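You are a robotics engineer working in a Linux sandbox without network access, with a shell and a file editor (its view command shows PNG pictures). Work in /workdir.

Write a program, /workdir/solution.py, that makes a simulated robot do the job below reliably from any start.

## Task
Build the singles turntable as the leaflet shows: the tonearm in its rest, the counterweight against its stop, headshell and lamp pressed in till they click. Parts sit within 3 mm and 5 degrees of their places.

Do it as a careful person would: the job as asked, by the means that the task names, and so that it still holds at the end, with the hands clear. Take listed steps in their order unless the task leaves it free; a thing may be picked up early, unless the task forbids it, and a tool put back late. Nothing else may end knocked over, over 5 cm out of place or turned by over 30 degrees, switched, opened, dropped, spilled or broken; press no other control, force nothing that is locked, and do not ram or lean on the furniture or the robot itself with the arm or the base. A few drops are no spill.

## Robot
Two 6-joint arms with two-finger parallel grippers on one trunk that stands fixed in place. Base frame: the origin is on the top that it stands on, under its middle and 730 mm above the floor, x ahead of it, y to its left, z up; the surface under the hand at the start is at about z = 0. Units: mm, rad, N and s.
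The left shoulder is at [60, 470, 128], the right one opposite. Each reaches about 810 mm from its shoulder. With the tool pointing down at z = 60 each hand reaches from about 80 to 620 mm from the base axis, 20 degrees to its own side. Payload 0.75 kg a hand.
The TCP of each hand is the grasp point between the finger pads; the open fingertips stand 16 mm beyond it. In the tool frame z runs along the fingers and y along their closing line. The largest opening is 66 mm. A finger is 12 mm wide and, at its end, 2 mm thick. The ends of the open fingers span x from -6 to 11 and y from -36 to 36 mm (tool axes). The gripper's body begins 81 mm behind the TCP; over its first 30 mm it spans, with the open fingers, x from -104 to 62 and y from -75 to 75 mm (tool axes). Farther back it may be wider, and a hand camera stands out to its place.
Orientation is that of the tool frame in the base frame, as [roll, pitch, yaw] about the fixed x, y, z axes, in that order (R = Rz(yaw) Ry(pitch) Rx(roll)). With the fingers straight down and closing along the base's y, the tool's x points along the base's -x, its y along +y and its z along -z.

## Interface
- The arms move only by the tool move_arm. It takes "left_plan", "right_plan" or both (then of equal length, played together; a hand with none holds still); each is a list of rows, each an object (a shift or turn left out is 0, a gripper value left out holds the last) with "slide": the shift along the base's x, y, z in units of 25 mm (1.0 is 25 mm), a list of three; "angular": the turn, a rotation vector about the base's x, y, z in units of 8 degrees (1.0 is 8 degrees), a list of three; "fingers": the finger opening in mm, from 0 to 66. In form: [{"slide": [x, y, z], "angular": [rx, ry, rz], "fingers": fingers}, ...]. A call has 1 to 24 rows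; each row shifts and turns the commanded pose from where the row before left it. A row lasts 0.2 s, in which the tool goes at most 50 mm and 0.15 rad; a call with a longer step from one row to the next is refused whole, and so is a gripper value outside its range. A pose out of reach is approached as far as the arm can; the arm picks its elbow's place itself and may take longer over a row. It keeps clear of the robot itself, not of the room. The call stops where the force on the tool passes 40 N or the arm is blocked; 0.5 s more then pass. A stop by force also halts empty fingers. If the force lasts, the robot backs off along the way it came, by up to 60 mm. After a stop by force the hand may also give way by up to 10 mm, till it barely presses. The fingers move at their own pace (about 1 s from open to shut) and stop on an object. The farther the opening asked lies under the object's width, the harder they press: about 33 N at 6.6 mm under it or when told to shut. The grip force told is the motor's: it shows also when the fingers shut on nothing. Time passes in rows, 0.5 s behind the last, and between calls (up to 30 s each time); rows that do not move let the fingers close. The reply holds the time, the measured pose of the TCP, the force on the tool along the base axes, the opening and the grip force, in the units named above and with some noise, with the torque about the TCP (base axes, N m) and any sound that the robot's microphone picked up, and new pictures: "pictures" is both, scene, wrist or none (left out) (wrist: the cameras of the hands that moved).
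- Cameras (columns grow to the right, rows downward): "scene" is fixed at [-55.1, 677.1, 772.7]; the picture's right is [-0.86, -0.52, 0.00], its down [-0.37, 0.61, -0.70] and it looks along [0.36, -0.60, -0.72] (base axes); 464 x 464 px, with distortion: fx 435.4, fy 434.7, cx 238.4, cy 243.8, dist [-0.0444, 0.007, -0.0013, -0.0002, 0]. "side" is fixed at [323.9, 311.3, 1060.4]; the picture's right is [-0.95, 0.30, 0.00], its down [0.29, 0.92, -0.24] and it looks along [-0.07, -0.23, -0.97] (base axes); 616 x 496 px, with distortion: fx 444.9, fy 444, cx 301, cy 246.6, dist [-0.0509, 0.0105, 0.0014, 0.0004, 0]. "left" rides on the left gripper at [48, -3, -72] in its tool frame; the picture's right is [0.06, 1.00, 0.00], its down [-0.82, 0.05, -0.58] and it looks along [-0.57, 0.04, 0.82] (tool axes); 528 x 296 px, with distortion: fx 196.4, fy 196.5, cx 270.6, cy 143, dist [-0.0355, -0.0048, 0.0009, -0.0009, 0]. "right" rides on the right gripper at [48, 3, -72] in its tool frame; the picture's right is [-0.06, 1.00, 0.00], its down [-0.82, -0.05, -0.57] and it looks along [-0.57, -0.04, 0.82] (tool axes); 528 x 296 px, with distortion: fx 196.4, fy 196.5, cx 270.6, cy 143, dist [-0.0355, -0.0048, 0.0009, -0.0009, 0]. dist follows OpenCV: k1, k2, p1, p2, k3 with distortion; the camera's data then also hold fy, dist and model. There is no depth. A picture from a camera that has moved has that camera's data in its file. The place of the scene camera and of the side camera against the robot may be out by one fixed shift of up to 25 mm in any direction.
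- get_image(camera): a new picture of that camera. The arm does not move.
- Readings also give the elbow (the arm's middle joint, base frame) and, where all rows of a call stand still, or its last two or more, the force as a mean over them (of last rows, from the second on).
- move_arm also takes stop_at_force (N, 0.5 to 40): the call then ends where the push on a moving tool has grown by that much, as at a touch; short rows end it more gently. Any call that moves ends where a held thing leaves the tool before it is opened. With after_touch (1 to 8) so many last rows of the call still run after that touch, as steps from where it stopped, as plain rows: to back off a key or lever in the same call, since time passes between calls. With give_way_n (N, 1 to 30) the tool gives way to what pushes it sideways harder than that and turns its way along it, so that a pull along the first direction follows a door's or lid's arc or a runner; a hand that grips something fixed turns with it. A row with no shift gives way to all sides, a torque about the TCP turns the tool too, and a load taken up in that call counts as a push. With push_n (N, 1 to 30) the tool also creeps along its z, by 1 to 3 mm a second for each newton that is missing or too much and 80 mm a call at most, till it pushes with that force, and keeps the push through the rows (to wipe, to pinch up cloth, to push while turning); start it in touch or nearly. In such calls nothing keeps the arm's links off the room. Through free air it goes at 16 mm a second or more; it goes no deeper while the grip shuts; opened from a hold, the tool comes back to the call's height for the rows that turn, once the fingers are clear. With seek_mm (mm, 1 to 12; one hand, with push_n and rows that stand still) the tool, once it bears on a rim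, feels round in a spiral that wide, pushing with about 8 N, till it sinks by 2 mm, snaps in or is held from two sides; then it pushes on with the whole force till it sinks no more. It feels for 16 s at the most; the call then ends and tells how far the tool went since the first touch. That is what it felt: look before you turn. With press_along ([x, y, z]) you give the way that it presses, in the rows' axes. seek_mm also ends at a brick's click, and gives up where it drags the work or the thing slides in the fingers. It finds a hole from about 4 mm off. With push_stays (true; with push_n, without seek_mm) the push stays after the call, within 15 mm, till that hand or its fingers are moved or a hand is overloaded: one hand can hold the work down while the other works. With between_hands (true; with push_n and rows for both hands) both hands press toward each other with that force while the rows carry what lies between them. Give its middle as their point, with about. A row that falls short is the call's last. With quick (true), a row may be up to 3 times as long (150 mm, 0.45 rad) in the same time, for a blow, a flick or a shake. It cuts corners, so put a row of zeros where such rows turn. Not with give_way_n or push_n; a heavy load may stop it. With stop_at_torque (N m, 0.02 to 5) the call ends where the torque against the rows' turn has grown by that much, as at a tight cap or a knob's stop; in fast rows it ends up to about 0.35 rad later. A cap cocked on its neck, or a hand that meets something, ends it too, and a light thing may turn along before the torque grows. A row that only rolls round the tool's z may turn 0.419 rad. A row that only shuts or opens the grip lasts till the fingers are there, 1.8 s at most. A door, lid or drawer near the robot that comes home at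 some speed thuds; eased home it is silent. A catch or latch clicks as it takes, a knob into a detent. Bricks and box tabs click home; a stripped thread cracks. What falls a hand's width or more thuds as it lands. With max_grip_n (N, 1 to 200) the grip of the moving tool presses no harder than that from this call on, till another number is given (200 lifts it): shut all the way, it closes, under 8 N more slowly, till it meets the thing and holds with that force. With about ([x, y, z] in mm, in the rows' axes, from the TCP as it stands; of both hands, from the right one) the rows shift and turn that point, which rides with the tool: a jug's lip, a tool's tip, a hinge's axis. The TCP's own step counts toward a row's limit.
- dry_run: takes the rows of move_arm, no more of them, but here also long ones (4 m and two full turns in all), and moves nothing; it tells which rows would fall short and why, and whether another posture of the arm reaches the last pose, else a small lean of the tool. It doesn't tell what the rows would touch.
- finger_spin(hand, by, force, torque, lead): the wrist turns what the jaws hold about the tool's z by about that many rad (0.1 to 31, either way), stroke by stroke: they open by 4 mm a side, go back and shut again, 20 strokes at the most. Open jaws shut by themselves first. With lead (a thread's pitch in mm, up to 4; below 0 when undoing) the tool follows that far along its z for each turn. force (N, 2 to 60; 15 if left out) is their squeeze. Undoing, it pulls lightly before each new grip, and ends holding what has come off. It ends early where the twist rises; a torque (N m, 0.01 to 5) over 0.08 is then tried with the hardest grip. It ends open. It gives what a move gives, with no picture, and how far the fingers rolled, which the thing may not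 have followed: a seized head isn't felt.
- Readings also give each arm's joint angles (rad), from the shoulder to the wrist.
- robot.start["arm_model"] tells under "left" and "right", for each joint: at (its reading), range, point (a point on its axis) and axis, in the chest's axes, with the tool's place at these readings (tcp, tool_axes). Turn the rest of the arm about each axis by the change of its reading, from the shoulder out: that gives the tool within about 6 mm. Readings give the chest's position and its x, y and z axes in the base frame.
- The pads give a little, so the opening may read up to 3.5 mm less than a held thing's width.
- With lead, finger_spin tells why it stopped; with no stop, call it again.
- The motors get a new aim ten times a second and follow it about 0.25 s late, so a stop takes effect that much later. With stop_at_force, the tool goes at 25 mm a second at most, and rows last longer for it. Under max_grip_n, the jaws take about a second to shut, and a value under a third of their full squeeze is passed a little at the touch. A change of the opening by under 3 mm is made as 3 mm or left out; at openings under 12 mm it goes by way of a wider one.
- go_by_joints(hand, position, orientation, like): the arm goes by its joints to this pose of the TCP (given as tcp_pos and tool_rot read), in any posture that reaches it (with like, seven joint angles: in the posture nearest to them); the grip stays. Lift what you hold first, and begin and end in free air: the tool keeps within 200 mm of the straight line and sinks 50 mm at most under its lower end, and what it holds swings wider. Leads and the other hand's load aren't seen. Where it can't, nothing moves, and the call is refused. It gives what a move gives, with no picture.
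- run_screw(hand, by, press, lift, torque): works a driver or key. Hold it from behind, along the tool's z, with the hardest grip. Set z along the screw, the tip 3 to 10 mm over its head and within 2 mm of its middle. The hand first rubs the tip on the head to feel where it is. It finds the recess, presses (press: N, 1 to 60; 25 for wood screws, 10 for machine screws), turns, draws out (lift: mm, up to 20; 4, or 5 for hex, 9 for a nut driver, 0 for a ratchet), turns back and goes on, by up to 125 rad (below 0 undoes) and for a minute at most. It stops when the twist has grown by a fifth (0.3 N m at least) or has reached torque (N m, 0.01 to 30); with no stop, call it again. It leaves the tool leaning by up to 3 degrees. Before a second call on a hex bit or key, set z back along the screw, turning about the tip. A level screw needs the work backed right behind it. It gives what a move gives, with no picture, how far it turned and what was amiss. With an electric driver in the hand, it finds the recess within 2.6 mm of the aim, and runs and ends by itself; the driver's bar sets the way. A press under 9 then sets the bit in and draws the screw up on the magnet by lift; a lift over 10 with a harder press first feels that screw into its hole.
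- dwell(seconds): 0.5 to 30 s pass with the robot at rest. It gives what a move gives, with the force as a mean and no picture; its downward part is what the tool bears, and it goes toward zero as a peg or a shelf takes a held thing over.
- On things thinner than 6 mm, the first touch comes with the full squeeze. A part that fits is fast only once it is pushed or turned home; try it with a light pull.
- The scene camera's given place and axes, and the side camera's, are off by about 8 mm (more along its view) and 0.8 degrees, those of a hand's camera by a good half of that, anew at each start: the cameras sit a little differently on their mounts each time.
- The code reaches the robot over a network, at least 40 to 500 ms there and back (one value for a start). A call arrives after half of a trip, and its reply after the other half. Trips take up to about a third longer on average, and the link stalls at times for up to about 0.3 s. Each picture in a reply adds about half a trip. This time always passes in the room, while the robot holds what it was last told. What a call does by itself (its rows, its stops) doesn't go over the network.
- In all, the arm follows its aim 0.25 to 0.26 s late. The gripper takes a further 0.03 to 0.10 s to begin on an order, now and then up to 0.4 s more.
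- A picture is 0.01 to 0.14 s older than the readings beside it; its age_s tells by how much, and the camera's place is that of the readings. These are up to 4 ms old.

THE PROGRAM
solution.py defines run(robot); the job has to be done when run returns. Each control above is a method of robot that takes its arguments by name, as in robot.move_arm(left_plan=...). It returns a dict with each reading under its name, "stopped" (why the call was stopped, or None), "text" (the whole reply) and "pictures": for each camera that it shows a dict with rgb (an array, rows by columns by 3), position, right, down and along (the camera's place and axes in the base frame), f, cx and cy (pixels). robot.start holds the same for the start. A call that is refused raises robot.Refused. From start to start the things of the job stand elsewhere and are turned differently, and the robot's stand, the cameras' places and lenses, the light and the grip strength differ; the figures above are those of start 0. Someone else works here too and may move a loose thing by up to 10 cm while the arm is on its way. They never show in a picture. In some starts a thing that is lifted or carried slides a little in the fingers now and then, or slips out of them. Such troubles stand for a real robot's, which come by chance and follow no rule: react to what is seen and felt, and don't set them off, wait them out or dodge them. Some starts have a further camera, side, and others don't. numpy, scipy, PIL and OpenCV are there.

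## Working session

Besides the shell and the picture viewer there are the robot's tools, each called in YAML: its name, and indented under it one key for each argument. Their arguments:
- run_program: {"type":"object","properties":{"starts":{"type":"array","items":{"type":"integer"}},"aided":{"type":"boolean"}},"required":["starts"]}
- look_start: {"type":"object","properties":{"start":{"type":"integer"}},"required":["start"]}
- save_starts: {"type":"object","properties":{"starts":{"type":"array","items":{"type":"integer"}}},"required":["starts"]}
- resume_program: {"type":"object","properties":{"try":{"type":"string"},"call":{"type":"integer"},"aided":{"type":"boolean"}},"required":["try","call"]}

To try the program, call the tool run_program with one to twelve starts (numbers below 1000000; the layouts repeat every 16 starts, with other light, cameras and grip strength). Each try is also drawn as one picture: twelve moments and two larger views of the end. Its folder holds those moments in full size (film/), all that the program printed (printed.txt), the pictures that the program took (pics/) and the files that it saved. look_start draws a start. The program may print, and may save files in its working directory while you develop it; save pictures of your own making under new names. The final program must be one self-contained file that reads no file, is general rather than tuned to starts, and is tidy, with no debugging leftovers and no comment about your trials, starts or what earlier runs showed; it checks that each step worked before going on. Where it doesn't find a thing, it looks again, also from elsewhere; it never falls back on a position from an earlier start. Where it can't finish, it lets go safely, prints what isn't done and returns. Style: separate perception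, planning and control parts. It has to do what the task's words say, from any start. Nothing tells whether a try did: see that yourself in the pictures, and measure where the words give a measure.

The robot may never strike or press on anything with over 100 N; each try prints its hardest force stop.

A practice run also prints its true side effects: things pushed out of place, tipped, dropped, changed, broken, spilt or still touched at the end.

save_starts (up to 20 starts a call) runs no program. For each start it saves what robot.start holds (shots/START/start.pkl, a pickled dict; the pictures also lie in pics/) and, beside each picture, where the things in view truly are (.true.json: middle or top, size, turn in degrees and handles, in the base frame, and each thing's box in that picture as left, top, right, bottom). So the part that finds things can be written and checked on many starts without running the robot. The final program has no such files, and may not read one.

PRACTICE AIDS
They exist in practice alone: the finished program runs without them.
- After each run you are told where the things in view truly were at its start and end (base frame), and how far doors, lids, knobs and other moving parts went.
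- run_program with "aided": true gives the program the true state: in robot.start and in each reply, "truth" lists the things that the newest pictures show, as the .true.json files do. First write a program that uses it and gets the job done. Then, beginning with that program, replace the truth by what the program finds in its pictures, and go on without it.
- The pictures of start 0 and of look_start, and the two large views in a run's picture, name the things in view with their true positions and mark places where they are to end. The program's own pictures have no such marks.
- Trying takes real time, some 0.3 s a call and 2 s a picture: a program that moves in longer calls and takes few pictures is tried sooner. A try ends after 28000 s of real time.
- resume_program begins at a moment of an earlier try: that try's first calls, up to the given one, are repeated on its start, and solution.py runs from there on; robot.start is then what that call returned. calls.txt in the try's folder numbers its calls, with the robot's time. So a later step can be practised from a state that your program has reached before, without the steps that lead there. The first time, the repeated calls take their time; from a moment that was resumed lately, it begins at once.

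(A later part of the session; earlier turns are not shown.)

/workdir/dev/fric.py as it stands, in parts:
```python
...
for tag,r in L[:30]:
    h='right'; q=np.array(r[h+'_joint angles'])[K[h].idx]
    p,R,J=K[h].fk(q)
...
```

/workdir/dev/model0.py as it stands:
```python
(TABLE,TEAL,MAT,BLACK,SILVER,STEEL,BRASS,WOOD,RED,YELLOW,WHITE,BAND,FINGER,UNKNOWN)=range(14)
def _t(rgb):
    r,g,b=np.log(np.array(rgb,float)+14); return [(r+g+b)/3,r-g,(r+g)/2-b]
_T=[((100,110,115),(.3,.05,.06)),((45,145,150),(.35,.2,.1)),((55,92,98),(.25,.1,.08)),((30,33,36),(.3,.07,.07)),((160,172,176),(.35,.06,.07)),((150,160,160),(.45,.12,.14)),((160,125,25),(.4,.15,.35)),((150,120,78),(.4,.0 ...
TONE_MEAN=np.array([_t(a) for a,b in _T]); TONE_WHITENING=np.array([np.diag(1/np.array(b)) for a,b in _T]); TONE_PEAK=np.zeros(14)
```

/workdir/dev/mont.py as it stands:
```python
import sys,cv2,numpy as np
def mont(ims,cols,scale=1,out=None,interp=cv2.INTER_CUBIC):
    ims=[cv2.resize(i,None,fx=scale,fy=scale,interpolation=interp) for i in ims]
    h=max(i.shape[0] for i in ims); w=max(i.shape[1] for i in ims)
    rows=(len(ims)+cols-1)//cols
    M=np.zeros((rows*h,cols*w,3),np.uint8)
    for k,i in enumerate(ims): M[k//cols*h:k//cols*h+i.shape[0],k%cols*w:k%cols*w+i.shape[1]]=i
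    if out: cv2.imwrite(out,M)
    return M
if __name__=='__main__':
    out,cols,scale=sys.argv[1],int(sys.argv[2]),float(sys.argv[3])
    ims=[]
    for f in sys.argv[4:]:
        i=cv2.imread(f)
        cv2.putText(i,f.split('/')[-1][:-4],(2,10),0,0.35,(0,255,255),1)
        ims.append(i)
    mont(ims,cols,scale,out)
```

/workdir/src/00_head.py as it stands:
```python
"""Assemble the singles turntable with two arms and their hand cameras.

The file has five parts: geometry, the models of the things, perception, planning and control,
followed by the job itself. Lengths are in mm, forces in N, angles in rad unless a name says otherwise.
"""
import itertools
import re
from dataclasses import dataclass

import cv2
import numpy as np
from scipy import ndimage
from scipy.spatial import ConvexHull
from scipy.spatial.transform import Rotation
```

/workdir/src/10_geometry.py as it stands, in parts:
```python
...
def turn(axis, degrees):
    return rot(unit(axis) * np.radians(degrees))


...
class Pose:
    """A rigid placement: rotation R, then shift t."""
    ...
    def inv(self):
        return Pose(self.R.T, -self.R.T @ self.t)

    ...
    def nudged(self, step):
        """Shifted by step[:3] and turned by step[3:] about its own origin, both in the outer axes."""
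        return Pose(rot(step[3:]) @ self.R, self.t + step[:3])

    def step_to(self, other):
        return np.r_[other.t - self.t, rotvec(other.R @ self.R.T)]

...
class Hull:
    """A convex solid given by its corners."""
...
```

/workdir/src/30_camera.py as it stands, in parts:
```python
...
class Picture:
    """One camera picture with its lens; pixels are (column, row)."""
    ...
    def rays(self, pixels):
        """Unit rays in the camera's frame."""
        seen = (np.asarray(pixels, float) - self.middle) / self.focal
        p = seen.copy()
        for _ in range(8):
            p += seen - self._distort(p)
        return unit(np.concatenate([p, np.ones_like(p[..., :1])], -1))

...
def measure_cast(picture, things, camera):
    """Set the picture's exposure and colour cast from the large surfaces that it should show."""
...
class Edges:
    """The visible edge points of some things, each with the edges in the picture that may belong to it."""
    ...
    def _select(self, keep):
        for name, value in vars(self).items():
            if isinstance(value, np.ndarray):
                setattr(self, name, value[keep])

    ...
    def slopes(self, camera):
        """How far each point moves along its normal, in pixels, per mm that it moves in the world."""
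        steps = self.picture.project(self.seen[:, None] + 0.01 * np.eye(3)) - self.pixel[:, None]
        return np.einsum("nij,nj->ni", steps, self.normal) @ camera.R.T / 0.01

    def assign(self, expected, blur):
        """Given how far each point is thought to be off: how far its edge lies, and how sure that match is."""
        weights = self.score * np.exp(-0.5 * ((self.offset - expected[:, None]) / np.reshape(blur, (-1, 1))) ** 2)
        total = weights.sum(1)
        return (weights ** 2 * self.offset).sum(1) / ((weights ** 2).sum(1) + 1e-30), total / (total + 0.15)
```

run_program:
  starts: [1,2,3,4,5,6]

```text
start 1: the program ran to its end; ended at 15 s after 11 calls; force stops 0; side effects: none; picture: runs/006_start1/film.png
truly, at the start (base frame, mm): spoked platter middle [294.0, 387.0, 12.0], turned -83.0 degrees; spindle hub middle [89.0, -98.0, 39.0], turned 179.0 degrees; tonearm middle [243.0, -280.0, 45.0], turned -90.0 degrees; centre adapter middle [237.0, -346.0, 8.0], turned -163.0 degrees; counterweight middle [295.0, -211.0, 32.0], turned -90.0 degrees; headshell middle [154.0, -210.0, 35.0], turned -90.0 degrees; stylus lamp middle [206.0, -124.0, 24.0], turned -90.0 degrees; turntable plinth middle [225.0, 100.0, 54.0], turned -90.0 degrees; parts board middle [225.0, -205.0, 31.0], turned -90.0 degrees; turntable leaflet middle [537.0, 23.0, 133.0], turned -83.0 degrees
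truly, at the end (base frame, mm): spoked platter middle [294.0, 387.0, 12.0], turned -83.0 degrees; spindle hub middle [89.0, -98.0, 39.0], turned 179.0 degrees; tonearm middle [243.0, -280.0, 45.0], turned -90.0 degrees; centre adapter middle [237.0, -346.0, 8.0], turned -163.0 degrees; counterweight middle [295.0, -211.0, 32.0], turned -90.0 degrees; headshell middle [154.0, -210.0, 35.0], turned -90.0 degrees; stylus lamp middle [206.0, -124.0, 24.0], turned -90.0 degrees; parts board middle [225.0, -205.0, 31.0], turned -90.0 degrees; turntable plinth middle [225.0, 100.0, 54.0], turned -90.0 degrees; turntable leaflet middle [537.0, 23.0, 133.0], turned -83.0 degrees
 left cmd [300 350 300] err [-0.9 -1.4  5.2] [ 0.3  0.5 -0.7] None [3.2, -4.9, 5.3] 2.2
 right cmd [ 300 -300  300] err [0.7 3.2 0.3] [-0.4  0.8  0.4] None [2.0, 4.1, 3.4] 4.3
66 65.9 65.9 0.0 ['right', 'left']
50 50.0 50.0 0.1 ['right', 'left']
36 35.9 35.9 0.0 ['right', 'left']
20 19.9 19.9 0.0 ['right', 'left']
8 8.0 8.0 0.0 ['right', 'left']
0 0.0 0.0 19.5 ['right', 'left']
{'stopped': None, 'text': "right hand would fall short: row 1 (row 1: the arm would meet the robot's body; short by 19.0 mm and 0.0 rad; no clear posture reaches the last pose from here; it does with the tool turned by [0.0, 0.262, 0.0] rad about the base axes)", 'right hand would fall short': "row 1 (row 1: the arm would meet the robot's body; short by 19.0 mm and 0.0 rad; no clear posture reaches the last pose from here; it does with the tool turned by [0.0, 0.262, 0.0] rad about the base axes)", 'pictures': {}}
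{'stopped': None, 'text': 'every row is in reach', 'every row is in reach': '', 'pictures': {}}
dict_keys(['stopped', 'text', 'taken', 'pictures']) taken

start 2: the program ran to its end; ended at 14 s after 11 calls; force stops 0; side effects: none; picture: runs/006_start2/film.png
truly, at the start (base frame, mm): spoked platter middle [155.0, 270.0, 12.0], turned -92.0 degrees; spindle hub middle [442.0, -92.0, 39.0], turned 60.0 degrees; tonearm middle [324.0, -465.0, 45.0], turned -84.0 degrees; centre adapter middle [319.0, -230.0, 8.0], turned -167.0 degrees; counterweight middle [369.0, -391.0, 32.0], turned -84.0 degrees; headshell middle [228.0, -405.0, 35.0], turned -84.0 degrees; stylus lamp middle [268.0, -314.0, 23.0], turned -73.0 degrees; parts board middle [299.0, -393.0, 31.0], turned -84.0 degrees; turntable plinth middle [275.0, -50.0, 54.0], turned -90.0 degrees
truly, at the end (base frame, mm): spoked platter middle [155.0, 270.0, 12.0], turned -92.0 degrees; spindle hub middle [442.0, -92.0, 39.0], turned 60.0 degrees; tonearm middle [324.0, -465.0, 45.0], turned -84.0 degrees; centre adapter middle [319.0, -230.0, 8.0], turned -167.0 degrees; counterweight middle [369.0, -391.0, 32.0], turned -84.0 degrees; headshell middle [228.0, -405.0, 35.0], turned -84.0 degrees; stylus lamp middle [268.0, -314.0, 23.0], turned -73.0 degrees; parts board middle [299.0, -393.0, 31.0], turned -84.0 degrees; turntable plinth middle [275.0, -50.0, 54.0], turned -90.0 degrees
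 left cmd [300 350 300] err [ 0.5 -1.8  0.6] [0.2 0.4 0.2] None [3.3, -4.7, 3.4] 2.0
 right cmd [ 300 -300  300] err [ 0.6  1.3 -2.1] [-0.5  0.7 -0.3] None [2.6, 5.5, 4.1] 4.1
66 66.1 66.1 0.0 ['right', 'left']
50 50.0 50.0 0.1 ['right', 'left']
36 36.0 36.0 0.0 ['right', 'left']
20 19.9 19.9 0.0 ['right', 'left']
8 8.0 8.0 0.0 ['right', 'left']
0 0.0 0.0 18.8 ['right', 'left']
{'stopped': None, 'text': "right hand would fall short: row 1 (row 1: the arm would meet the robot's body; short by 19.0 mm and 0.0 rad; no clear posture reaches the last pose from here; it does with the tool turned by [0.0, 0.262, 0.0] rad about the base axes)", 'right hand would fall short': "row 1 (row 1: the arm would meet the robot's body; short by 19.0 mm and 0.0 rad; no clear posture reaches the last pose from here; it does with the tool turned by [0.0, 0.262, 0.0] rad about the base axes)", 'pictures': {}}
{'stopped': None, 'text': 'every row is in reach', 'every row is in reach': '', 'pictures': {}}
dict_keys(['stopped', 'text', 'taken', 'pictures']) taken

start 3: the program ran to its end; ended at 13 s after 11 calls; force stops 0; side effects: none; picture: runs/006_start3/film.png
truly, at the start (base frame, mm): spoked platter middle [247.0, 395.0, 12.0], turned -104.0 degrees; spindle hub middle [495.0, 38.0, 39.0], turned -77.0 degrees; tonearm middle [333.0, -307.0, 45.0], turned -86.0 degrees; centre adapter middle [482.0, -122.0, 8.0], turned -91.0 degrees; counterweight middle [381.0, -234.0, 32.0], turned -86.0 degrees; headshell middle [240.0, -243.0, 35.0], turned -86.0 degrees; stylus lamp middle [270.0, -79.0, 8.0], turned -171.0 degrees; turntable plinth middle [325.0, 100.0, 54.0], turned -90.0 degrees; parts board middle [311.0, -233.0, 31.0], turned -86.0 degrees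; turntable leaflet middle [664.0, 54.0, 133.0], turned -92.0 degrees
truly, at the end (base frame, mm): spoked platter middle [247.0, 395.0, 12.0], turned -104.0 degrees; spindle hub middle [495.0, 38.0, 39.0], turned -77.0 degrees; tonearm middle [333.0, -307.0, 45.0], turned -86.0 degrees; centre adapter middle [482.0, -122.0, 8.0], turned -91.0 degrees; counterweight middle [381.0, -234.0, 32.0], turned -86.0 degrees; headshell middle [240.0, -243.0, 35.0], turned -86.0 degrees; stylus lamp middle [270.0, -79.0, 8.0], turned -171.0 degrees; parts board middle [311.0, -233.0, 31.0], turned -86.0 degrees; turntable plinth middle [325.0, 100.0, 54.0], turned -90.0 degrees
 left cmd [300 350 300] err [-0.8 -3.3  6.6] [-0.   0.4 -1. ] None [1.6, -3.8, 4.1] 2.0
 right cmd [ 300 -300  300] err [1.3 3.8 3. ] [-0.3  0.1  0.7] None [4.4, 6.4, 4.1] 4.0
66 66.0 66.0 0.1 ['right', 'left']
50 49.9 49.9 0.1 ['right', 'left']
36 36.0 36.0 0.1 ['right', 'left']
20 19.9 19.9 0.0 ['right', 'left']
8 7.9 7.9 0.1 ['right', 'left']
0 0.0 0.0 25.1 ['right', 'left']
{'stopped': None, 'text': "right hand would fall short: row 1 (row 1: the arm would meet the robot's body; short by 19.0 mm and 0.0 rad; no clear posture reaches the last pose from here; it does with the tool turned by [0.0, 0.262, 0.0] rad about the base axes)", 'right hand would fall short': "row 1 (row 1: the arm would meet the robot's body; short by 19.0 mm and 0.0 rad; no clear posture reaches the last pose from here; it does with the tool turned by [0.0, 0.262, 0.0] rad about the base axes)", 'pictures': {}}
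{'stopped': None, 'text': 'every row is in reach', 'every row is in reach': '', 'pictures': {}}
dict_keys(['stopped', 'text', 'taken', 'pictures']) taken

start 4: the program ran to its end; ended at 14 s after 11 calls; force stops 0; side effects: none; picture: runs/006_start4/film.png
truly, at the start (base frame, mm): spoked platter middle [334.0, 333.0, 12.0], turned -16.0 degrees; spindle hub middle [358.0, -218.0, 55.0], turned 4.0 degrees; tonearm middle [341.0, -366.0, 45.0], turned -98.0 degrees; centre adapter middle [216.0, -185.0, 17.0], turned -43.0 degrees; counterweight middle [402.0, -305.0, 32.0], turned -98.0 degrees; headshell middle [262.0, -285.0, 35.0], turned -98.0 degrees; stylus lamp middle [291.0, -246.0, 24.0], turned -144.0 degrees; turntable plinth middle [275.0, 50.0, 54.0], turned -90.0 degrees; parts board middle [334.0, -290.0, 31.0], turned -98.0 degrees; turntable leaflet middle [615.0, 52.0, 133.0], turned -91.0 degrees
truly, at the end (base frame, mm): spoked platter middle [334.0, 333.0, 12.0], turned -16.0 degrees; spindle hub middle [358.0, -218.0, 55.0], turned 4.0 degrees; tonearm middle [341.0, -366.0, 45.0], turned -98.0 degrees; centre adapter middle [216.0, -185.0, 17.0], turned -43.0 degrees; counterweight middle [402.0, -305.0, 32.0], turned -98.0 degrees; headshell middle [262.0, -285.0, 35.0], turned -98.0 degrees; stylus lamp middle [291.0, -246.0, 24.0], turned -144.0 degrees; parts board middle [334.0, -290.0, 31.0], turned -98.0 degrees; turntable plinth middle [275.0, 50.0, 54.0], turned -90.0 degrees
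 left cmd [300 350 300] err [ 1.5 -4.6  4.9] [-0.2  0.5 -1. ] None [0.8, -5.0, 4.2] 2.2
 right cmd [ 300 -300  300] err [-0.5  1.7  0.3] [-0.4  0.4 -0. ] None [2.5, 6.2, 3.6] 4.3
66 65.9 65.9 0.1 ['right', 'left']
50 50.0 50.0 0.1 ['right', 'left']
36 36.0 36.0 0.2 ['right', 'left']
20 20.2 20.2 0.1 ['right', 'left']
8 7.9 7.9 0.0 ['right', 'left']
0 0.0 0.0 25.8 ['right', 'left']
{'stopped': None, 'text': "right hand would fall short: row 1 (row 1: the arm would meet the robot's body; short by 20.0 mm and 0.0 rad; no clear posture reaches the last pose from here; it does with the tool turned by [0.0, 0.262, 0.0] rad about the base axes)", 'right hand would fall short': "row 1 (row 1: the arm would meet the robot's body; short by 20.0 mm and 0.0 rad; no clear posture reaches the last pose from here; it does with the tool turned by [0.0, 0.262, 0.0] rad about the base axes)", 'pictures': {}}
{'stopped': None, 'text': 'every row is in reach', 'every row is in reach': '', 'pictures': {}}
dict_keys(['stopped', 'text', 'taken', 'pictures']) taken

start 5: the program ran to its end; ended at 16 s after 11 calls; force stops 0; side effects: none; picture: runs/006_start5/film.png
truly, at the start (base frame, mm): spoked platter middle [289.0, 458.0, 12.0], turned -6.0 degrees; spindle hub middle [164.0, -204.0, 39.0], turned -75.0 degrees; tonearm middle [428.0, -312.0, 45.0], turned -79.0 degrees; centre adapter middle [282.0, -331.0, 18.0], turned -10.0 degrees; counterweight middle [466.0, -234.0, 32.0], turned -79.0 degrees; headshell middle [327.0, -259.0, 35.0], turned -79.0 degrees; stylus lamp middle [352.0, -196.0, 24.0], turned 23.0 degrees; turntable plinth middle [325.0, 100.0, 54.0], turned -90.0 degrees; parts board middle [397.0, -241.0, 31.0], turned -79.0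 degrees; turntable leaflet middle [605.0, 133.0, 133.0], turned -95.0 degrees
truly, at the end (base frame, mm): spoked platter middle [289.0, 458.0, 12.0], turned -6.0 degrees; spindle hub middle [164.0, -204.0, 39.0], turned -75.0 degrees; tonearm middle [428.0, -312.0, 45.0], turned -79.0 degrees; centre adapter middle [282.0, -331.0, 18.0], turned -10.0 degrees; counterweight middle [466.0, -234.0, 32.0], turned -79.0 degrees; headshell middle [327.0, -259.0, 35.0], turned -79.0 degrees; stylus lamp middle [352.0, -196.0, 24.0], turned 23.0 degrees; parts board middle [397.0, -241.0, 31.0], turned -79.0 degrees; turntable plinth middle [325.0, 100.0, 54.0], turned -90.0 degrees; turntable leaflet middle [605.0, 133.0, 133.0], turned -95.0 degrees
 left cmd [300 350 300] err [ 0.  -1.3  5. ] [ 0.1  0.5 -0.6] None [1.6, -2.3, 4.9] 2.1
 right cmd [ 300 -300  300] err [0.7 2.3 0.3] [-0.3  0.6  0.2] None [2.2, 4.7, 4.1] 4.2
66 65.9 65.9 0.0 ['right', 'left']
50 50.0 50.0 0.0 ['right', 'left']
36 35.9 35.9 0.1 ['right', 'left']
20 19.9 19.9 0.2 ['right', 'left']
8 8.0 8.0 0.0 ['right', 'left']
0 0.0 0.0 25.5 ['right', 'left']
{'stopped': None, 'text': "right hand would fall short: row 1 (row 1: the arm would meet the robot's body; short by 19.0 mm and 0.0 rad; no clear posture reaches the last pose from here; it does with the tool turned by [0.0, 0.262, 0.0] rad about the base axes)", 'right hand would fall short': "row 1 (row 1: the arm would meet the robot's body; short by 19.0 mm and 0.0 rad; no clear posture reaches the last pose from here; it does with the tool turned by [0.0, 0.262, 0.0] rad about the base axes)", 'pictures': {}}
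{'stopped': None, 'text': 'every row is in reach', 'every row is in reach': '', 'pictures': {}}
dict_keys(['stopped', 'text', 'taken', 'pictures']) taken

start 6: the program ran to its end; ended at 14 s after 11 calls; force stops 0; side effects: none; picture: runs/006_start6/film.png
truly, at the start (base frame, mm): spoked platter middle [212.0, 316.0, 12.0], turned 175.0 degrees; spindle hub middle [330.0, -145.0, 39.0], turned 84.0 degrees; tonearm middle [190.0, -322.0, 45.0], turned -97.0 degrees; centre adapter middle [440.0, -221.0, 8.0], turned 130.0 degrees; counterweight middle [250.0, -259.0, 32.0], turned -97.0 degrees; headshell middle [110.0, -242.0, 35.0], turned -97.0 degrees; stylus lamp middle [140.0, -150.0, 24.0], turned -22.0 degrees; turntable plinth middle [275.0, 50.0, 54.0], turned -90.0 degrees; parts board middle [182.0, -245.0, 31.0], turned -97.0 degrees; turntable leaflet middle [573.0, 126.0, 133.0], turned -95.0 degrees
truly, at the end (base frame, mm): spoked platter middle [212.0, 316.0, 12.0], turned 175.0 degrees; spindle hub middle [330.0, -145.0, 39.0], turned 84.0 degrees; tonearm middle [190.0, -322.0, 45.0], turned -97.0 degrees; centre adapter middle [440.0, -221.0, 8.0], turned 130.0 degrees; counterweight middle [250.0, -259.0, 32.0], turned -97.0 degrees; headshell middle [110.0, -242.0, 35.0], turned -97.0 degrees; stylus lamp middle [140.0, -150.0, 24.0], turned -22.0 degrees; parts board middle [182.0, -245.0, 31.0], turned -97.0 degrees; turntable leaflet middle [573.0, 126.0, 133.0], turned -95.0 degrees; turntable plinth middle [275.0, 50.0, 54.0], turned -90.0 degrees
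 left cmd [300 350 300] err [-0.5 -4.3  5.9] [-0.1  0.4 -0.8] None [1.5, -6.1, 5.1] 2.5
 right cmd [ 300 -300  300] err [1.6 1.2 1. ] [-0.6  0.6  0.1] None [1.0, 4.9, 4.1] 4.5
66 66.1 66.1 0.1 ['right', 'left']
50 50.0 50.0 0.0 ['right', 'left']
36 36.0 36.0 0.1 ['right', 'left']
20 20.0 20.0 0.2 ['right', 'left']
8 7.9 7.9 0.0 ['right', 'left']
0 0.0 0.0 25.8 ['right', 'left']
{'stopped': None, 'text': "right hand would fall short: row 1 (row 1: the arm would meet the robot's body; short by 20.0 mm and 0.0 rad; no clear posture reaches the last pose from here; it does with the tool turned by [0.0, 0.262, 0.0] rad about the base axes)", 'right hand would fall short': "row 1 (row 1: the arm would meet the robot's body; short by 20.0 mm and 0.0 rad; no clear posture reaches the last pose from here; it does with the tool turned by [0.0, 0.262, 0.0] rad about the base axes)", 'pictures': {}}
{'stopped': None, 'text': 'every row is in reach', 'every row is in reach': '', 'pictures': {}}
dict_keys(['stopped', 'text', 'taken', 'pictures']) taken
```

```bash
cd /workdir; python3 -c "
import cv2,glob,sys,pickle,numpy as np
sys.path.insert(0,'dev')
from mont import mont
L=pickle.load(open('runs/006_start3/log.pkl','rb'))
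ims=[]
for tag,r in L:
    if tag in('g66','g36','g8','g0'):
        im=(255*(r['pictures']['right']['rgb'][:,:,::-1]/255.)**0.55).astype(np.uint8)
        im=cv2.resize(im,None,fx=1.8,fy=1.8,interpolation=cv2.INTER_CUBIC)
        for u in range(0,528,50): cv2.putText(im,str(u),(int(u*1.8),12),0,0.4,(0,0,255)); cv2.line(im,(int(u*1.8),0),(int(u*1.8),999),(0,200,255),1) if u%100==0 else 0
        for u in range(0,296,50): cv2.putText(im,str(u),(0,int(u*1.8)),0,0.4,(0,0,255)); cv2.line(im,(0,int(u*1.8)),(999,int(u*1.8)),(0,200,255),1) if u%100==0 else 0
        ims.append(im)
mont(ims,2,1,'pics/m.png')
for s in range(16):
    d=pickle.load(open(f'shots/{s}/start.pkl','rb'))
    from scipy.spatial.transform import Rotation as Rot
    for h in ('right',):
        p=d['pictures'][h]; R=Rot.from_euler('xyz',d[h+'_tool_rot']).as_matrix()
        print(s,p['rgb'].shape,p['f'],p['cx'],p['cy'],p['dist'][:2],np.round(R.T@(p['position']-d[h+'_tcp_pos']),1),np.round(R.T@p['along'],3),np.round(R.T@p['right'],3))
"
```

```text
0 (296, 528, 3) 196.4 270.6 143.0 [-0.0355 -0.0048] [ 46.8   2.8 -71.1] [-0.574 -0.033  0.818] [-0.06   0.998 -0.002]
1 (296, 528, 3) 196.4 270.6 143.0 [-0.0355 -0.0048] [ 47.    2.6 -71.2] [-0.572 -0.035  0.82 ] [-0.059  0.998  0.002]
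2 (296, 528, 3) 196.4 270.6 143.0 [-0.0355 -0.0048] [ 47.6   2.6 -71.1] [-0.574 -0.034  0.818] [-0.057  0.998  0.001]
3 (296, 528, 3) 196.4 270.6 143.0 [-0.0355 -0.0048] [ 47.2   2.7 -71.3] [-0.574 -0.034  0.818] [-0.058  0.998  0.001]
4 (296, 528, 3) 196.4 270.6 143.0 [-0.0355 -0.0048] [ 47.2   2.8 -71. ] [-0.575 -0.034  0.817] [-0.06   0.998 -0.001]
5 (296, 528, 3) 196.4 270.6 143.0 [-0.0355 -0.0048] [ 47.    3.5 -71.1] [-0.572 -0.033  0.819] [-0.06   0.998 -0.001]
6 (296, 528, 3) 196.4 270.6 143.0 [-0.0355 -0.0048] [ 47.    2.5 -71.1] [-0.574 -0.032  0.819] [-0.058  0.998 -0.002]
7 (296, 528, 3) 196.4 270.6 143.0 [-0.0355 -0.0048] [ 47.    3.4 -71. ] [-0.576 -0.035  0.817] [-0.059  0.998  0.001]
8 (296, 528, 3) 196.4 270.6 143.0 [-0.0355 -0.0048] [ 47.4   2.  -70.9] [-0.574 -0.034  0.818] [-0.058  0.998  0.   ]
9 (296, 528, 3) 196.4 270.6 143.0 [-0.0355 -0.0048] [ 47.9   2.8 -71.1] [-0.576 -0.034  0.817] [-0.059  0.998 -0.   ]
10 (296, 528, 3) 196.4 270.6 143.0 [-0.0355 -0.0048] [ 47.8   2.8 -71.1] [-0.574 -0.034  0.818] [-0.06   0.998 -0.001]
11 (296, 528, 3) 196.4 270.6 143.0 [-0.0355 -0.0048] [ 47.6   2.2 -71. ] [-0.573 -0.036  0.819] [-0.059  0.998  0.002]
12 (296, 528, 3) 196.4 270.6 143.0 [-0.0355 -0.0048] [ 47.2   3.1 -70.7] [-0.573 -0.036  0.819] [-0.06   0.998  0.001]
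13 (296, 528, 3) 196.4 270.6 143.0 [-0.0355 -0.0048] [ 47.9   2.2 -70.9] [-0.574 -0.034  0.818] [-0.06   0.998 -0.   ]
14 (296, 528, 3) 196.4 270.6 143.0 [-0.0355 -0.0048] [ 47.4   3.5 -71. ] [-0.574 -0.034  0.818] [-0.059  0.998 -0.   ]
15 (296, 528, 3) 196.4 270.6 143.0 [-0.0355 -0.0048] [ 47.2   2.9 -71.1] [-0.573 -0.034  0.819] [-0.058  0.998  0.   ]
```

View /workdir/pics/m.png

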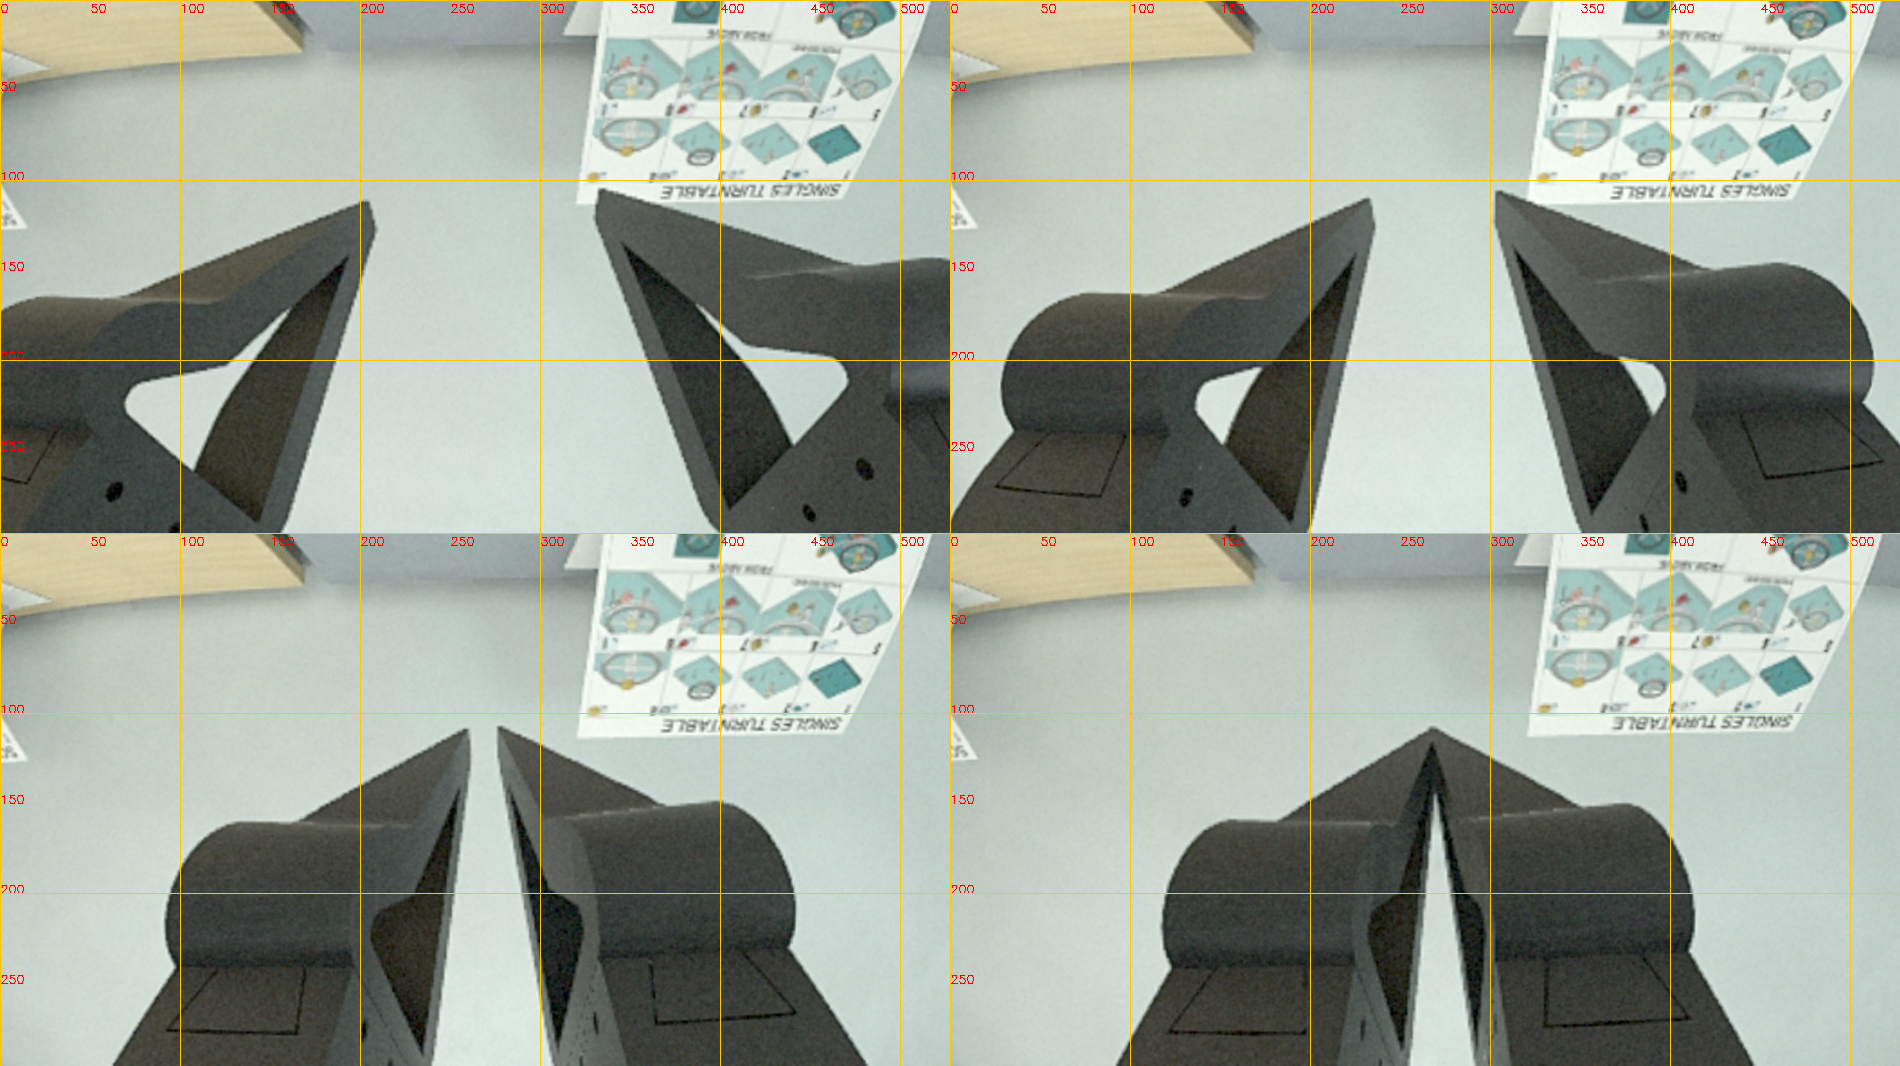

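```bash
cd /workdir; cat > dev/core.py <<'E'
import pickle,glob,sys,os,json,time
for _f in ('src/00_head.py','src/10_geometry.py','dev/model0.py','src/30_camera.py'): exec(compile(open('/workdir/'+_f).read(),_f,'exec'))
np.set_printoptions(precision=2,suppress=True,linewidth=200)
def toolpose(r,h): return Pose(Rotation.from_euler('xyz',r[h+'_tool_rot']).as_matrix(),r[h+'_tcp_pos'])
E
cat > dev/fing.py <<'E'
exec(open('dev/core.py').read())
from mont import mont
# space carving: finger = points dark in all openings, for several starts
out=[]
for s in range(1,7):
  L=pickle.load(open(f'runs/006_start{s}/log.pkl','rb'))
  for h in('left','right'):
    V=[(Picture(r['pictures'][h]),r[h+'_finger_gap'],toolpose(r,h)) for t,r in L if t.startswith('g')]
    M=V[0][2].inv@V[0][0].told
    res=[]
    for sg in(-1,1):
      # tip: topmost dark pixel of the finger
      A=[];b=[]
      for p,g,T in V[:5]:
        dark=(p.smooth.max(2)<70).astype(np.uint8)
        n,lab=cv2.connectedComponents(dark)
        side=dark[290,:]*( (np.arange(528)-268)*sg>0)
        k=np.bincount(lab[290][side>0]).argmax()
        v,u=np.nonzero(lab==k); v0=v.min(); uv=np.array([u[v<=v0+1].mean(),v0-0.5])
        d=M.R@p.rays(uv); o=M.t-[0,sg*g/2,0]
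        P=np.eye(3)-np.outer(d,d); A.append(P); b.append(P@o)
      res.append(np.linalg.lstsq(np.vstack(A),np.concatenate(b),rcond=None)[0])
    print(s,h,M.t,res)
L=pickle.load(open(f'runs/006_start3/log.pkl','rb'))
D={t:r for t,r in L}; p=Picture(D['g0']['pictures']['right']); M=toolpose(D['g0'],'right').inv@p.told
def tri(obs,sg):
    A=[];b=[]
    for g,uv in obs:
        d=M.R@p.rays(np.array(uv,float)); o=M.t-[0,sg*g/2,0]; P=np.eye(3)-np.outer(d,d); A.append(P); b.append(P@o)
    return np.linalg.lstsq(np.vstack(A),np.concatenate(b),rcond=None)[0]
print('tipA',tri([(66,(204.5,112)),(36,(232.5,110.5)),(8,(259.5,109))],-1))
print('tipB',tri([(66,(208.5,127)),(36,(235.5,126))],-1))
print('junction',tri([(66,(65,166)),(36,(115,163)),(8,(165,160)),(0,(181,160))],-1))
print('knuckle base outer',tri([(36,(36,239)),(8,(98,241)),(0,(129,241))],-1))
print('knuckle extreme',tri([(36,(28,215)),(8,(92,215)),(0,(118,215))],-1))
print('window corner near',tri([(66,(69,224)),(36,(136,222)),(8,(206,222))],-1))
print('window low',tri([(66,(144,290)),(36,(190,290)),(8,(234,286))],-1))
print('window tip',tri([(66,(193,143)),(36,(225,141)),(8,(255,141))],-1))
E
PYTHONPATH=dev python3 dev/fing.py
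```

```text
Traceback (most recent call last):
  File "/workdir/dev/fing.py", line 1, in <module>
    exec(open('dev/core.py').read())
    ~~~~^^^^^^^^^^^^^^^^^^^^^^^^^^^^
  File "<string>", line 2, in <module>
  File "src/00_head.py", line 10, in <module>
    import cv2
ModuleNotFoundError: No module named 'cv2'
```

```bash
cd /workdir; echo $PYTHONPATH; echo "sys.path.insert(0,'/workdir/dev')" >> dev/core.py; python3 dev/fing.py
```

```text
1 left [ 47.41  -2.04 -71.66] [array([13.87,  0.85, 14.18]), array([12.84,  4.53, 16.19])]
1 right [ 47.77   2.33 -71.29] [array([15.54, -1.82, 11.34]), array([15.9 ,  2.39,  9.9 ])]
2 left [ 47.08  -3.28 -71.03] [array([16.86, -1.7 ,  5.71]), array([15.83,  1.47,  7.95])]
2 right [ 47.95   2.71 -71.41] [array([ 5.19, -3.89, 17.66]), array([ 6.14, -1.1 , 16.12])]
3 left [ 47.46  -2.32 -71.48] [array([ 8.1 , -0.73, 16.06]), array([ 6.6 ,  2.68, 17.56])]
3 right [ 47.84   2.57 -71.09] [array([ 5.07, -2.78, 21.43]), array([ 3.66,  0.5 , 24.23])]
4 left [ 47.48  -2.21 -71.35] [array([13.83, -0.34,  9.91]), array([13.68,  2.89,  9.58])]
4 right [ 47.7    2.63 -70.85] [array([ 8.2 , -1.65, 18.3 ]), array([ 7.72,  1.49, 19.31])]
5 left [ 48.46  -2.84 -72.24] [array([ 6.53,  0.29, 20.09]), array([ 6.4 ,  4.13, 19.24])]
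5 right [ 47.56   3.57 -71.06] [array([10.54,  2.91, 13.81]), array([11.35,  5.92, 12.46])]
6 left [ 47.75  -2.06 -71.78] [array([ 0.99, -4.81, 16.03]), array([ 0.22, -1.92, 17.47])]
6 right [ 47.75   2.33 -71.19] [array([ 8.91,  0.27, 15.34]), array([ 8.4 ,  3.53, 17.01])]
tipA [ 4.35 -1.85 22.14]
tipB [-4.76 -1.79 21.92]
junction [ 17.22 -22.12 -33.06]
knuckle base outer [ 18.71 -22.5  -55.12]
knuckle extreme [ 21.76 -24.28 -52.33]
window corner near [ 15.18  -7.59 -49.48]
window low [-22.05  -8.7  -48.54]
window tip [-2.19 -3.52  3.17]
```

```bash
cd /workdir; cat > dev/pmodel.py <<'E'
P0=dict(
 ph=36,pz0=7,px=118,py=150,bx=6,by=40,matr=94,bearr=13,bearh=5,
 sx=-100,sy=-38,sr=10,sh=14, vx=80,vy=-110,flr=21,flh=3,vr=14,vh=25,pinr=5,pinh=46,
 rx=-10,ry=-110,rr=3.5,rh=50,rw=8.5,rt=3.5,rb=54,rwi=5.5,rtop=68,
 bh=16,bX=120,bY=110, h1x=70,h1y=75,h1r=13,h1h=34,h2x=-12,h2y=62,h2r=13,h2h=14,
 tx=47,ty=-75,tr=14,th=10,fx=-45,fr=3,fh=30,kx=-75,ky=-5,kX=17,kY=10,kh=8,
 hubr=25,hub0=28,hub1=40,spr=3.5,shr=5,hubL=78,
 Hr=13,Hh=39,tz=30,tubr=4.5,fr0=-122,fr1=-108,frr=7,st1=21,str_=7,stubr=4.5,stub1=53,
 cwr=16,cwh=11,
 hs0=-47,hs1=-10,hsw=9.5,hsz0=2,hsz1=5,hb0=-44,hb1=-12,hbw=7,hbz=-14,cl0=-12,cl1=-5,clr=6.5,plr=3.2,pl1=8,
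 lr=7.5,l0=12,l1=35,l2=42,lL=47,lpr=3,
 ar=18.5,ah=15,ah1=8,ar1=15,ah2=12,ar2=10,
 Pr=87.5,Pi=76,Ph=24,Pbr=19,Pbh=24,Psw=6,Psz0=12,Psz1=22,
 fa=7.1,fb=-2.1,ft=2,fi=0.01,fA=25,fB=-20.7,fT=29.6,fI=4.8)
def ring(r0,r1,z0,z1,mat,n=0): return []
def models(p):
    globals().update({k+'_':v for k,v in p.items()})
    class N: pass
    q=N(); q.__dict__.update(p); O=np.zeros(3)
    M={}
    b=(q.bx,q.by,q.ph); v=(q.vx,q.vy,q.ph); r=(q.rx,q.ry,q.ph)
    M['plinth']=[box((-q.px,q.px),(-q.py,q.py),(q.pz0,q.ph),TEAL,0.5),box((-q.px+1,q.px-1),(-q.py+1,q.py-1),(0,q.pz0),BLACK,0),
      rod(Z,b,0,0.1,q.matr,MAT),rod(Z,b,0,q.bearh,q.bearr,BRASS),rod(Z,(q.sx,q.sy,q.ph),0,q.sh,q.sr,BLACK),
      rod(Z,v,0,q.flh,q.flr,SILVER),rod(Z,v,q.flh,q.vh,q.vr,BLACK),rod(Z,v,q.vh,q.pinh,q.pinr,STEEL),
      rod(Z,r,0,q.rh,q.rr,BLACK),box((q.rx-q.rt,q.rx+q.rt),(q.ry-q.rw,q.ry+q.rw),(q.ph+q.rh,q.ph+q.rb),BLACK),
      box((q.rx-q.rt,q.rx+q.rt),(q.ry-q.rw,q.ry-q.rwi),(q.ph+q.rb,q.ph+q.rtop),BLACK),box((q.rx-q.rt,q.rx+q.rt),(q.ry+q.rwi,q.ry+q.rw),(q.ph+q.rb,q.ph+q.rtop),BLACK)]
    M['board']=[box((-q.bX,q.bX),(-q.bY,q.bY),(0,q.bh),WOOD),rod(Z,(q.h1x,q.h1y,q.bh),0,q.h1h,q.h1r,WOOD),rod(Z,(q.h2x,q.h2y,q.bh),0,q.h2h,q.h2r,WOOD),
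      rod(Z,(q.tx,q.ty,q.bh),0,q.th,q.tr,WOOD),rod(Z,(q.fx,q.ty,q.bh),0,q.fh,q.fr,WOOD),box((q.kx-q.kX,q.kx+q.kX),(q.ky-q.kY,q.ky+q.kY),(q.bh,q.bh+q.kh),WOOD)]
    M['hub']=[rod(Z,O,0,q.hub0,q.shr,STEEL),rod(Z,O,q.hub0,q.hub1,q.hubr,WHITE),rod(Z,O,q.hub1,q.hubL,q.spr,STEEL)]
    t=(0,0,q.tz)
    M['tonearm']=[rod(Z,O,0,q.Hh,q.Hr,SILVER),rod(X,t,q.fr1,0,q.tubr,SILVER),rod(X,t,q.fr0,q.fr1,q.frr,BLACK),rod(X,t,0,q.st1,q.str_,BLACK),rod(X,t,q.st1,q.stub1,q.stubr,STEEL)]
    M['weight']=[rod(Z,O,-q.cwh,q.cwh,q.cwr,BRASS)]
    M['headshell']=[box((q.hs0,q.hs1),(-q.hsw,q.hsw),(q.hsz0,q.hsz1),RED),box((q.hb0,q.hb1),(-q.hbw,q.hbw),(q.hbz,q.hsz0),RED),rod(X,O,q.cl0,q.cl1,q.clr,BLACK),rod(X,O,q.cl1,q.pl1,q.plr,STEEL)]
    M['lamp']=[rod(Z,O,0,q.l0,q.lpr,STEEL),rod(Z,O,q.l0,q.l1,q.lr,SILVER),rod(Z,O,q.l1,q.l2,q.lr,BAND),rod(Z,O,q.l2,q.lL,q.lr,SILVER)]
    M['adapter']=[rod(Z,O,0,q.ah1,q.ar,YELLOW),rod(Z,O,q.ah1,q.ah2,q.ar,YELLOW,1,q.ar1),rod(Z,O,q.ah2,q.ah,q.ar2,YELLOW)]
    for sg,n in((-1,'fingerA'),(1,'fingerB')):
        M[n]=[Hull([(x,sg*y,16) for x in(q.fa,q.fb) for y in(q.fi,q.ft)]+[(x,sg*y,-60) for x in(q.fA,q.fB) for y in(q.fI,q.fT)],FINGER),
              rod(Y*sg,(12,0,-50),4,27,14,UNKNOWN,0),Hull([(x,sg*y,z) for x in(-22,22) for y in(4.8,33) for z in(-57,-81)],UNKNOWN,0)]
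    return M
def truth_poses(things,p):
    T={t['name']:t for t in things}; out={}
    def flat(n,off=(0,0,0)):
        t=T[n]; R=turn(Z,t['yaw']+90); return Pose(R,np.array(t['centre'])+R@off)
    out['plinth']=flat('turntable plinth'); out['plinth'].t[2]=0
    out['board']=flat('parts board'); out['board'].t[2]=0
    out['tonearm']=flat('tonearm',(-(p['fr0']+p['stub1'])/2,0,-19.5))
    out['weight']=flat('counterweight')@Pose(turn(Y,90))
    out['headshell']=flat('headshell',(19.5,0,4))
    out['hub']=flat('spindle hub',(0,0,-39))
    out['adapter']=flat('centre adapter',(0,0,-7.5))
    return out
def draw(pic,things,cam,scale=3,search=4,crop=None,found=False):
    e=Edges(pic,things,cam,range(len(things)),search,2)
    im=cv2.resize(pic.rgb[:,:,::-1].astype(np.uint8),None,fx=scale,fy=scale,interpolation=cv2.INTER_CUBIC)
    for i,u in enumerate(e.pixel):
        cv2.circle(im,tuple(np.round((u+.5)*scale-.5).astype(int)),1,(255,0,255) if e.sides[i,0]!=e.sides[i,1] else (255,120,0),-1)
    if crop: im=im[int(crop[1]*scale):int(crop[3]*scale),int(crop[0]*scale):int(crop[2]*scale)]
    return im
E
cat > dev/ba.py <<'E'
exec(open('dev/core.py').read()); exec(open('dev/pmodel.py').read())
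from mont import mont
import scipy.sparse as sp, scipy.sparse.linalg as spl
class BA:
    """views: dict(pic,hand,run,gap,tool(read),q); unknown: shape, mounts, bodies per run, true tool pose per view"""
    def __init__(s): s.p=dict(P0); s.views=[]; s.bodies={}; s.mount={}; s.mount0={}; s.bodies0={}; s.free=[]; s.bsig={}
    def add(s,run,start,filt=None,skip=()):
        L=pickle.load(open(f'runs/{run}/log.pkl','rb'))
        th=json.load(open(f'shots/{start%16}/pics/000_scene.true.json'))['things']
        for n,b in truth_poses(th,s.p).items():
            if n not in skip: s.bodies[run,n]=b; s.bodies0[run,n]=b
        for tag,r in L:
            for h in('left','right'):
                if h in r['pictures'] and (filt is None or filt(tag)):
                    pic=Picture(r['pictures'][h]); T=toolpose(r,h)
                    if (run,h) not in s.mount: s.mount[run,h]=s.mount0[run,h]=T.inv@pic.told
                    T=pic.told@s.mount0[run,h].inv
                    s.views.append(dict(pic=pic,hand=h,run=run,gap=r[h+'_finger_gap'],read=T,prior=T,tool=T,tag=tag,q=np.array(r[h+'_joint angles'])[[0,1,3,4,5,6]],rep={k:v for k,v in r.items() if k.startswith(h)}))
    def things(s,v,M):
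        names=[n for (r,n) in s.bodies if r==v['run']]
        th=[(M[n],s.bodies[v['run'],n]) for n in names]
        th+=[(M['fingerA'],v['tool']@Pose(t=(0,-v['gap']/2,0))),(M['fingerB'],v['tool']@Pose(t=(0,v['gap']/2,0)))]
        return names+['fingerA','fingerB'],th
    def cam(s,v): return v['tool']@s.mount[v['run'],v['hand']]
    def step(s,search,blurs,vs=(8,0.06),shape_sig=3,only=None,verbose=True):
        M=models(s.p); dM={k:models({**s.p,k:s.p[k]+0.01}) for k in s.free}
        idx={};n=len(s.free)
        for k in list(s.bodies)+[('m',)+k for k in s.mount]+list(range(len(s.views))): idx[k]=n; n+=6
        data=[]
        chg={k:{(nm,j) for nm in M for j in range(len(M[nm])) if not np.allclose(M[nm][j].at(np.array([[0,1,.3],[1,0,.3]]+([[2,3,.3],[4,5,.4],[6,7,.3]] if isinstance(M[nm][j],Hull) else []))),dM[k][nm][j].at(np.array([[0,1,.3],[1,0,.3]]+([[2,3,.3],[4,5,.4],[6,7,.3]] if isinstance(M[nm][j],Hull) else []))),atol=1e-6,rtol=0)} for k in s.free}
        for vi,v in enumerate(s.views):
            names,th=s.things(v,M); C=s.cam(v); measure_cast(v['pic'],th,C)
            e=Edges(v['pic'],th,C,[i for i,nm in enumerate(names) if only is None or nm in only],search)
            if not len(e.owner): continue
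            e._select(~(e.sides==FINGER).all(1))
            G=e.slopes(C); J=sp.lil_matrix((len(G),n)) if 0 else np.zeros((len(G),n))
            def tw(o): return np.c_[G,np.cross(e.world-o,G)]
            fin=e.owner>=len(names)-2
            J[~fin,idx[vi]:idx[vi]+6]=-tw(v['tool'].t)[~fin]
            m=idx['m',v['run'],v['hand']]; a=-tw(C.t); J[:,m:m+6]=np.c_[a[:,:3]@v['tool'].R,a[:,3:]@v['tool'].R]
            for i,nm in enumerate(names):
                k=e.owner==i
                if i<len(names)-2: J[k,idx[v['run'],nm]:idx[v['run'],nm]+6]=tw(th[i][1].t)[k]
                for j in np.unique(e.solid[k]):
                    kk=k&(e.solid==j)
                    for c,f in enumerate(s.free):
                        if (nm,j) in chg[f]: J[kk,c]=(((dM[f][nm][j].at(e.keys[kk])-e.local[kk])/0.01)@th[i][1].R.T*G[kk]).sum(1)
            data.append((e,sp.csr_matrix(J),v))
        W=np.zeros(n); r0=np.zeros(n)
        for c,f in enumerate(s.free): W[c]=1/shape_sig**2; r0[c]=P0[f]-s.p[f]
        for k,b in s.bodies.items():
            sg=s.bsig.get(k[1],{'plinth':[.3,.3,.01,1e-4,1e-4,.003],'board':[.4,.4,.01,1e-4,1e-4,.005]}.get(k[1],[2,2,1,.02,.02,.02]))
            W[idx[k]:idx[k]+6]=1/np.array(sg)**2; r0[idx[k]:idx[k]+6]=b.step_to(s.bodies0[k])
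        for k,b in s.mount.items():
            i=idx[('m',)+k]; W[i:i+6]=1/np.array([4,4,4,.008,.008,.008])**2; r0[i:i+6]=b.step_to(s.mount0[k])
        for vi,v in enumerate(s.views):
            i=idx[vi]; W[i:i+6]=1/np.repeat(vs,3)**2; r0[i:i+6]=v['tool'].step_to(v['prior'])
        x=np.zeros(n)
        for bl in blurs:
            H=np.diag(W); g=W*r0
            for e,J,v in data:
                d,w=e.assign(J@x,bl); v['fit']=(np.average(w,weights=e.trust) if len(w) else 0,len(w),np.sqrt(np.average((d-J@x)**2,weights=w*e.trust+1e-9)))
                w=w*e.trust/max(bl,0.7)**2*0.3
                JW=J.multiply(w[:,None]).tocsr(); H+=(J.T@JW).toarray(); g+=JW.T@d
            x=np.linalg.solve(H,g)
        s.sd=dict(zip(s.free,np.sqrt(np.diag(np.linalg.inv(H)))))
        for c,f in enumerate(s.free): s.p[f]+=x[c]
        for k in s.bodies: s.bodies[k]=s.bodies[k].nudged(x[idx[k]:idx[k]+6])
        for k in s.mount: i=idx[('m',)+k]; s.mount[k]=s.mount[k].nudged(x[i:i+6])
        for vi,v in enumerate(s.views): v['tool']=v['tool'].nudged(x[idx[vi]:idx[vi]+6])
        if verbose: print('fit',np.mean([v.get('fit',(0,0,0)) for v in s.views],0),'step',np.abs(x).max())
    def show(s,ids,out='pics/m.png',cols=3,scale=1.2,crop=None):
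        M=models(s.p); ims=[]
        for i in ids:
            v=s.views[i]; im=draw(v['pic'],s.things(v,M)[1],s.cam(v),scale,crop=crop).copy(); cv2.putText(im,f"{i} {v['tag']}",(2,12),0,0.45,(0,255,255)); ims.append(im)
        mont(ims,cols,1,out)
E
cat > dev/t1.py <<'E'
exec(open('dev/ba.py').read())
b=BA()
for s in range(1,7): b.add(f'006_start{s}',s,lambda t:t in('g66','g36','g8'))
b.bodies={}
only=['fingerA','fingerB']
b.step(14,[8,6,4,3,2],only=only); b.step(8,[4,3,2,1.5],only=only)
b.free=['fb','ft','fA','fB','fT','fI']
for i in range(4): b.step(5,[2,1.5,1,0.8],only=only)
print({k:round(b.p[k],2) for k in b.free},{k:round(v,2) for k,v in b.sd.items()})
A=np.array([b.mount0[k].step_to(b.mount[k])*[1,1,1,57.3,57.3,57.3] for k in b.mount]); print(A,A.mean(0),A.std(0))
b.show([12,13,15,17],cols=2,scale=1.8)
E
time python3 dev/t1.py
```

```text
fit [  0.7  185.14   1.23] step 11.101273430814729
fit [  0.77 182.81   0.97] step 3.4674872141128814
fit [  0.81 183.     0.23] step 8.675094508812467
fit [  0.81 170.53   0.22] step 1.9346182533104528
fit [  0.84 169.19   0.19] step 2.5617122249661315
fit [  0.84 169.25   0.19] step 0.20036196040030468
{'fb': np.float64(-2.72), 'ft': np.float64(1.67), 'fA': np.float64(22.22), 'fB': np.float64(-30.39), 'fT': np.float64(35.26), 'fI': np.float64(7.74)} {'fb': np.float64(0.11), 'ft': np.float64(0.2), 'fA': np.float64(0.26), 'fB': np.float64(0.29), 'fT': np.float64(0.36), 'fI': np.float64(0.06)}
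[[-5.8  -3.46  0.94 -0.38 -0.52 -0.33]
 [-9.55 -0.32  4.81 -0.01  0.27 -0.24]
 [-9.09 -0.46  7.11 -0.27  0.17 -0.24]
 [ 1.75  2.49 -2.7  -0.12  0.14  0.19]
 [ 0.1  -1.56 -0.85 -0.11 -0.31 -0.74]
 [ 3.11  0.86 -6.24 -0.3  -0.42 -0.21]
 [-7.2  -1.65  5.81 -0.24  0.37  0.2 ]
 [-0.95  0.71 -3.99  0.08  0.08  0.15]
 [ 0.13 -2.46 -2.9   0.18 -0.26 -0.51]
 [-3.85 -3.99  1.25  0.17  0.22  0.18]
 [ 6.94  3.1  -2.22  0.01 -0.07 -0.16]
 [-0.96 -1.67 -0.45 -0.11 -0.46  0.09]] [-2.11 -0.7   0.05 -0.09 -0.07 -0.13] [4.86 2.11 3.94 0.18 0.3  0.29]
real	0m3.682s
user	0m4.007s
sys	0m0.270s
```

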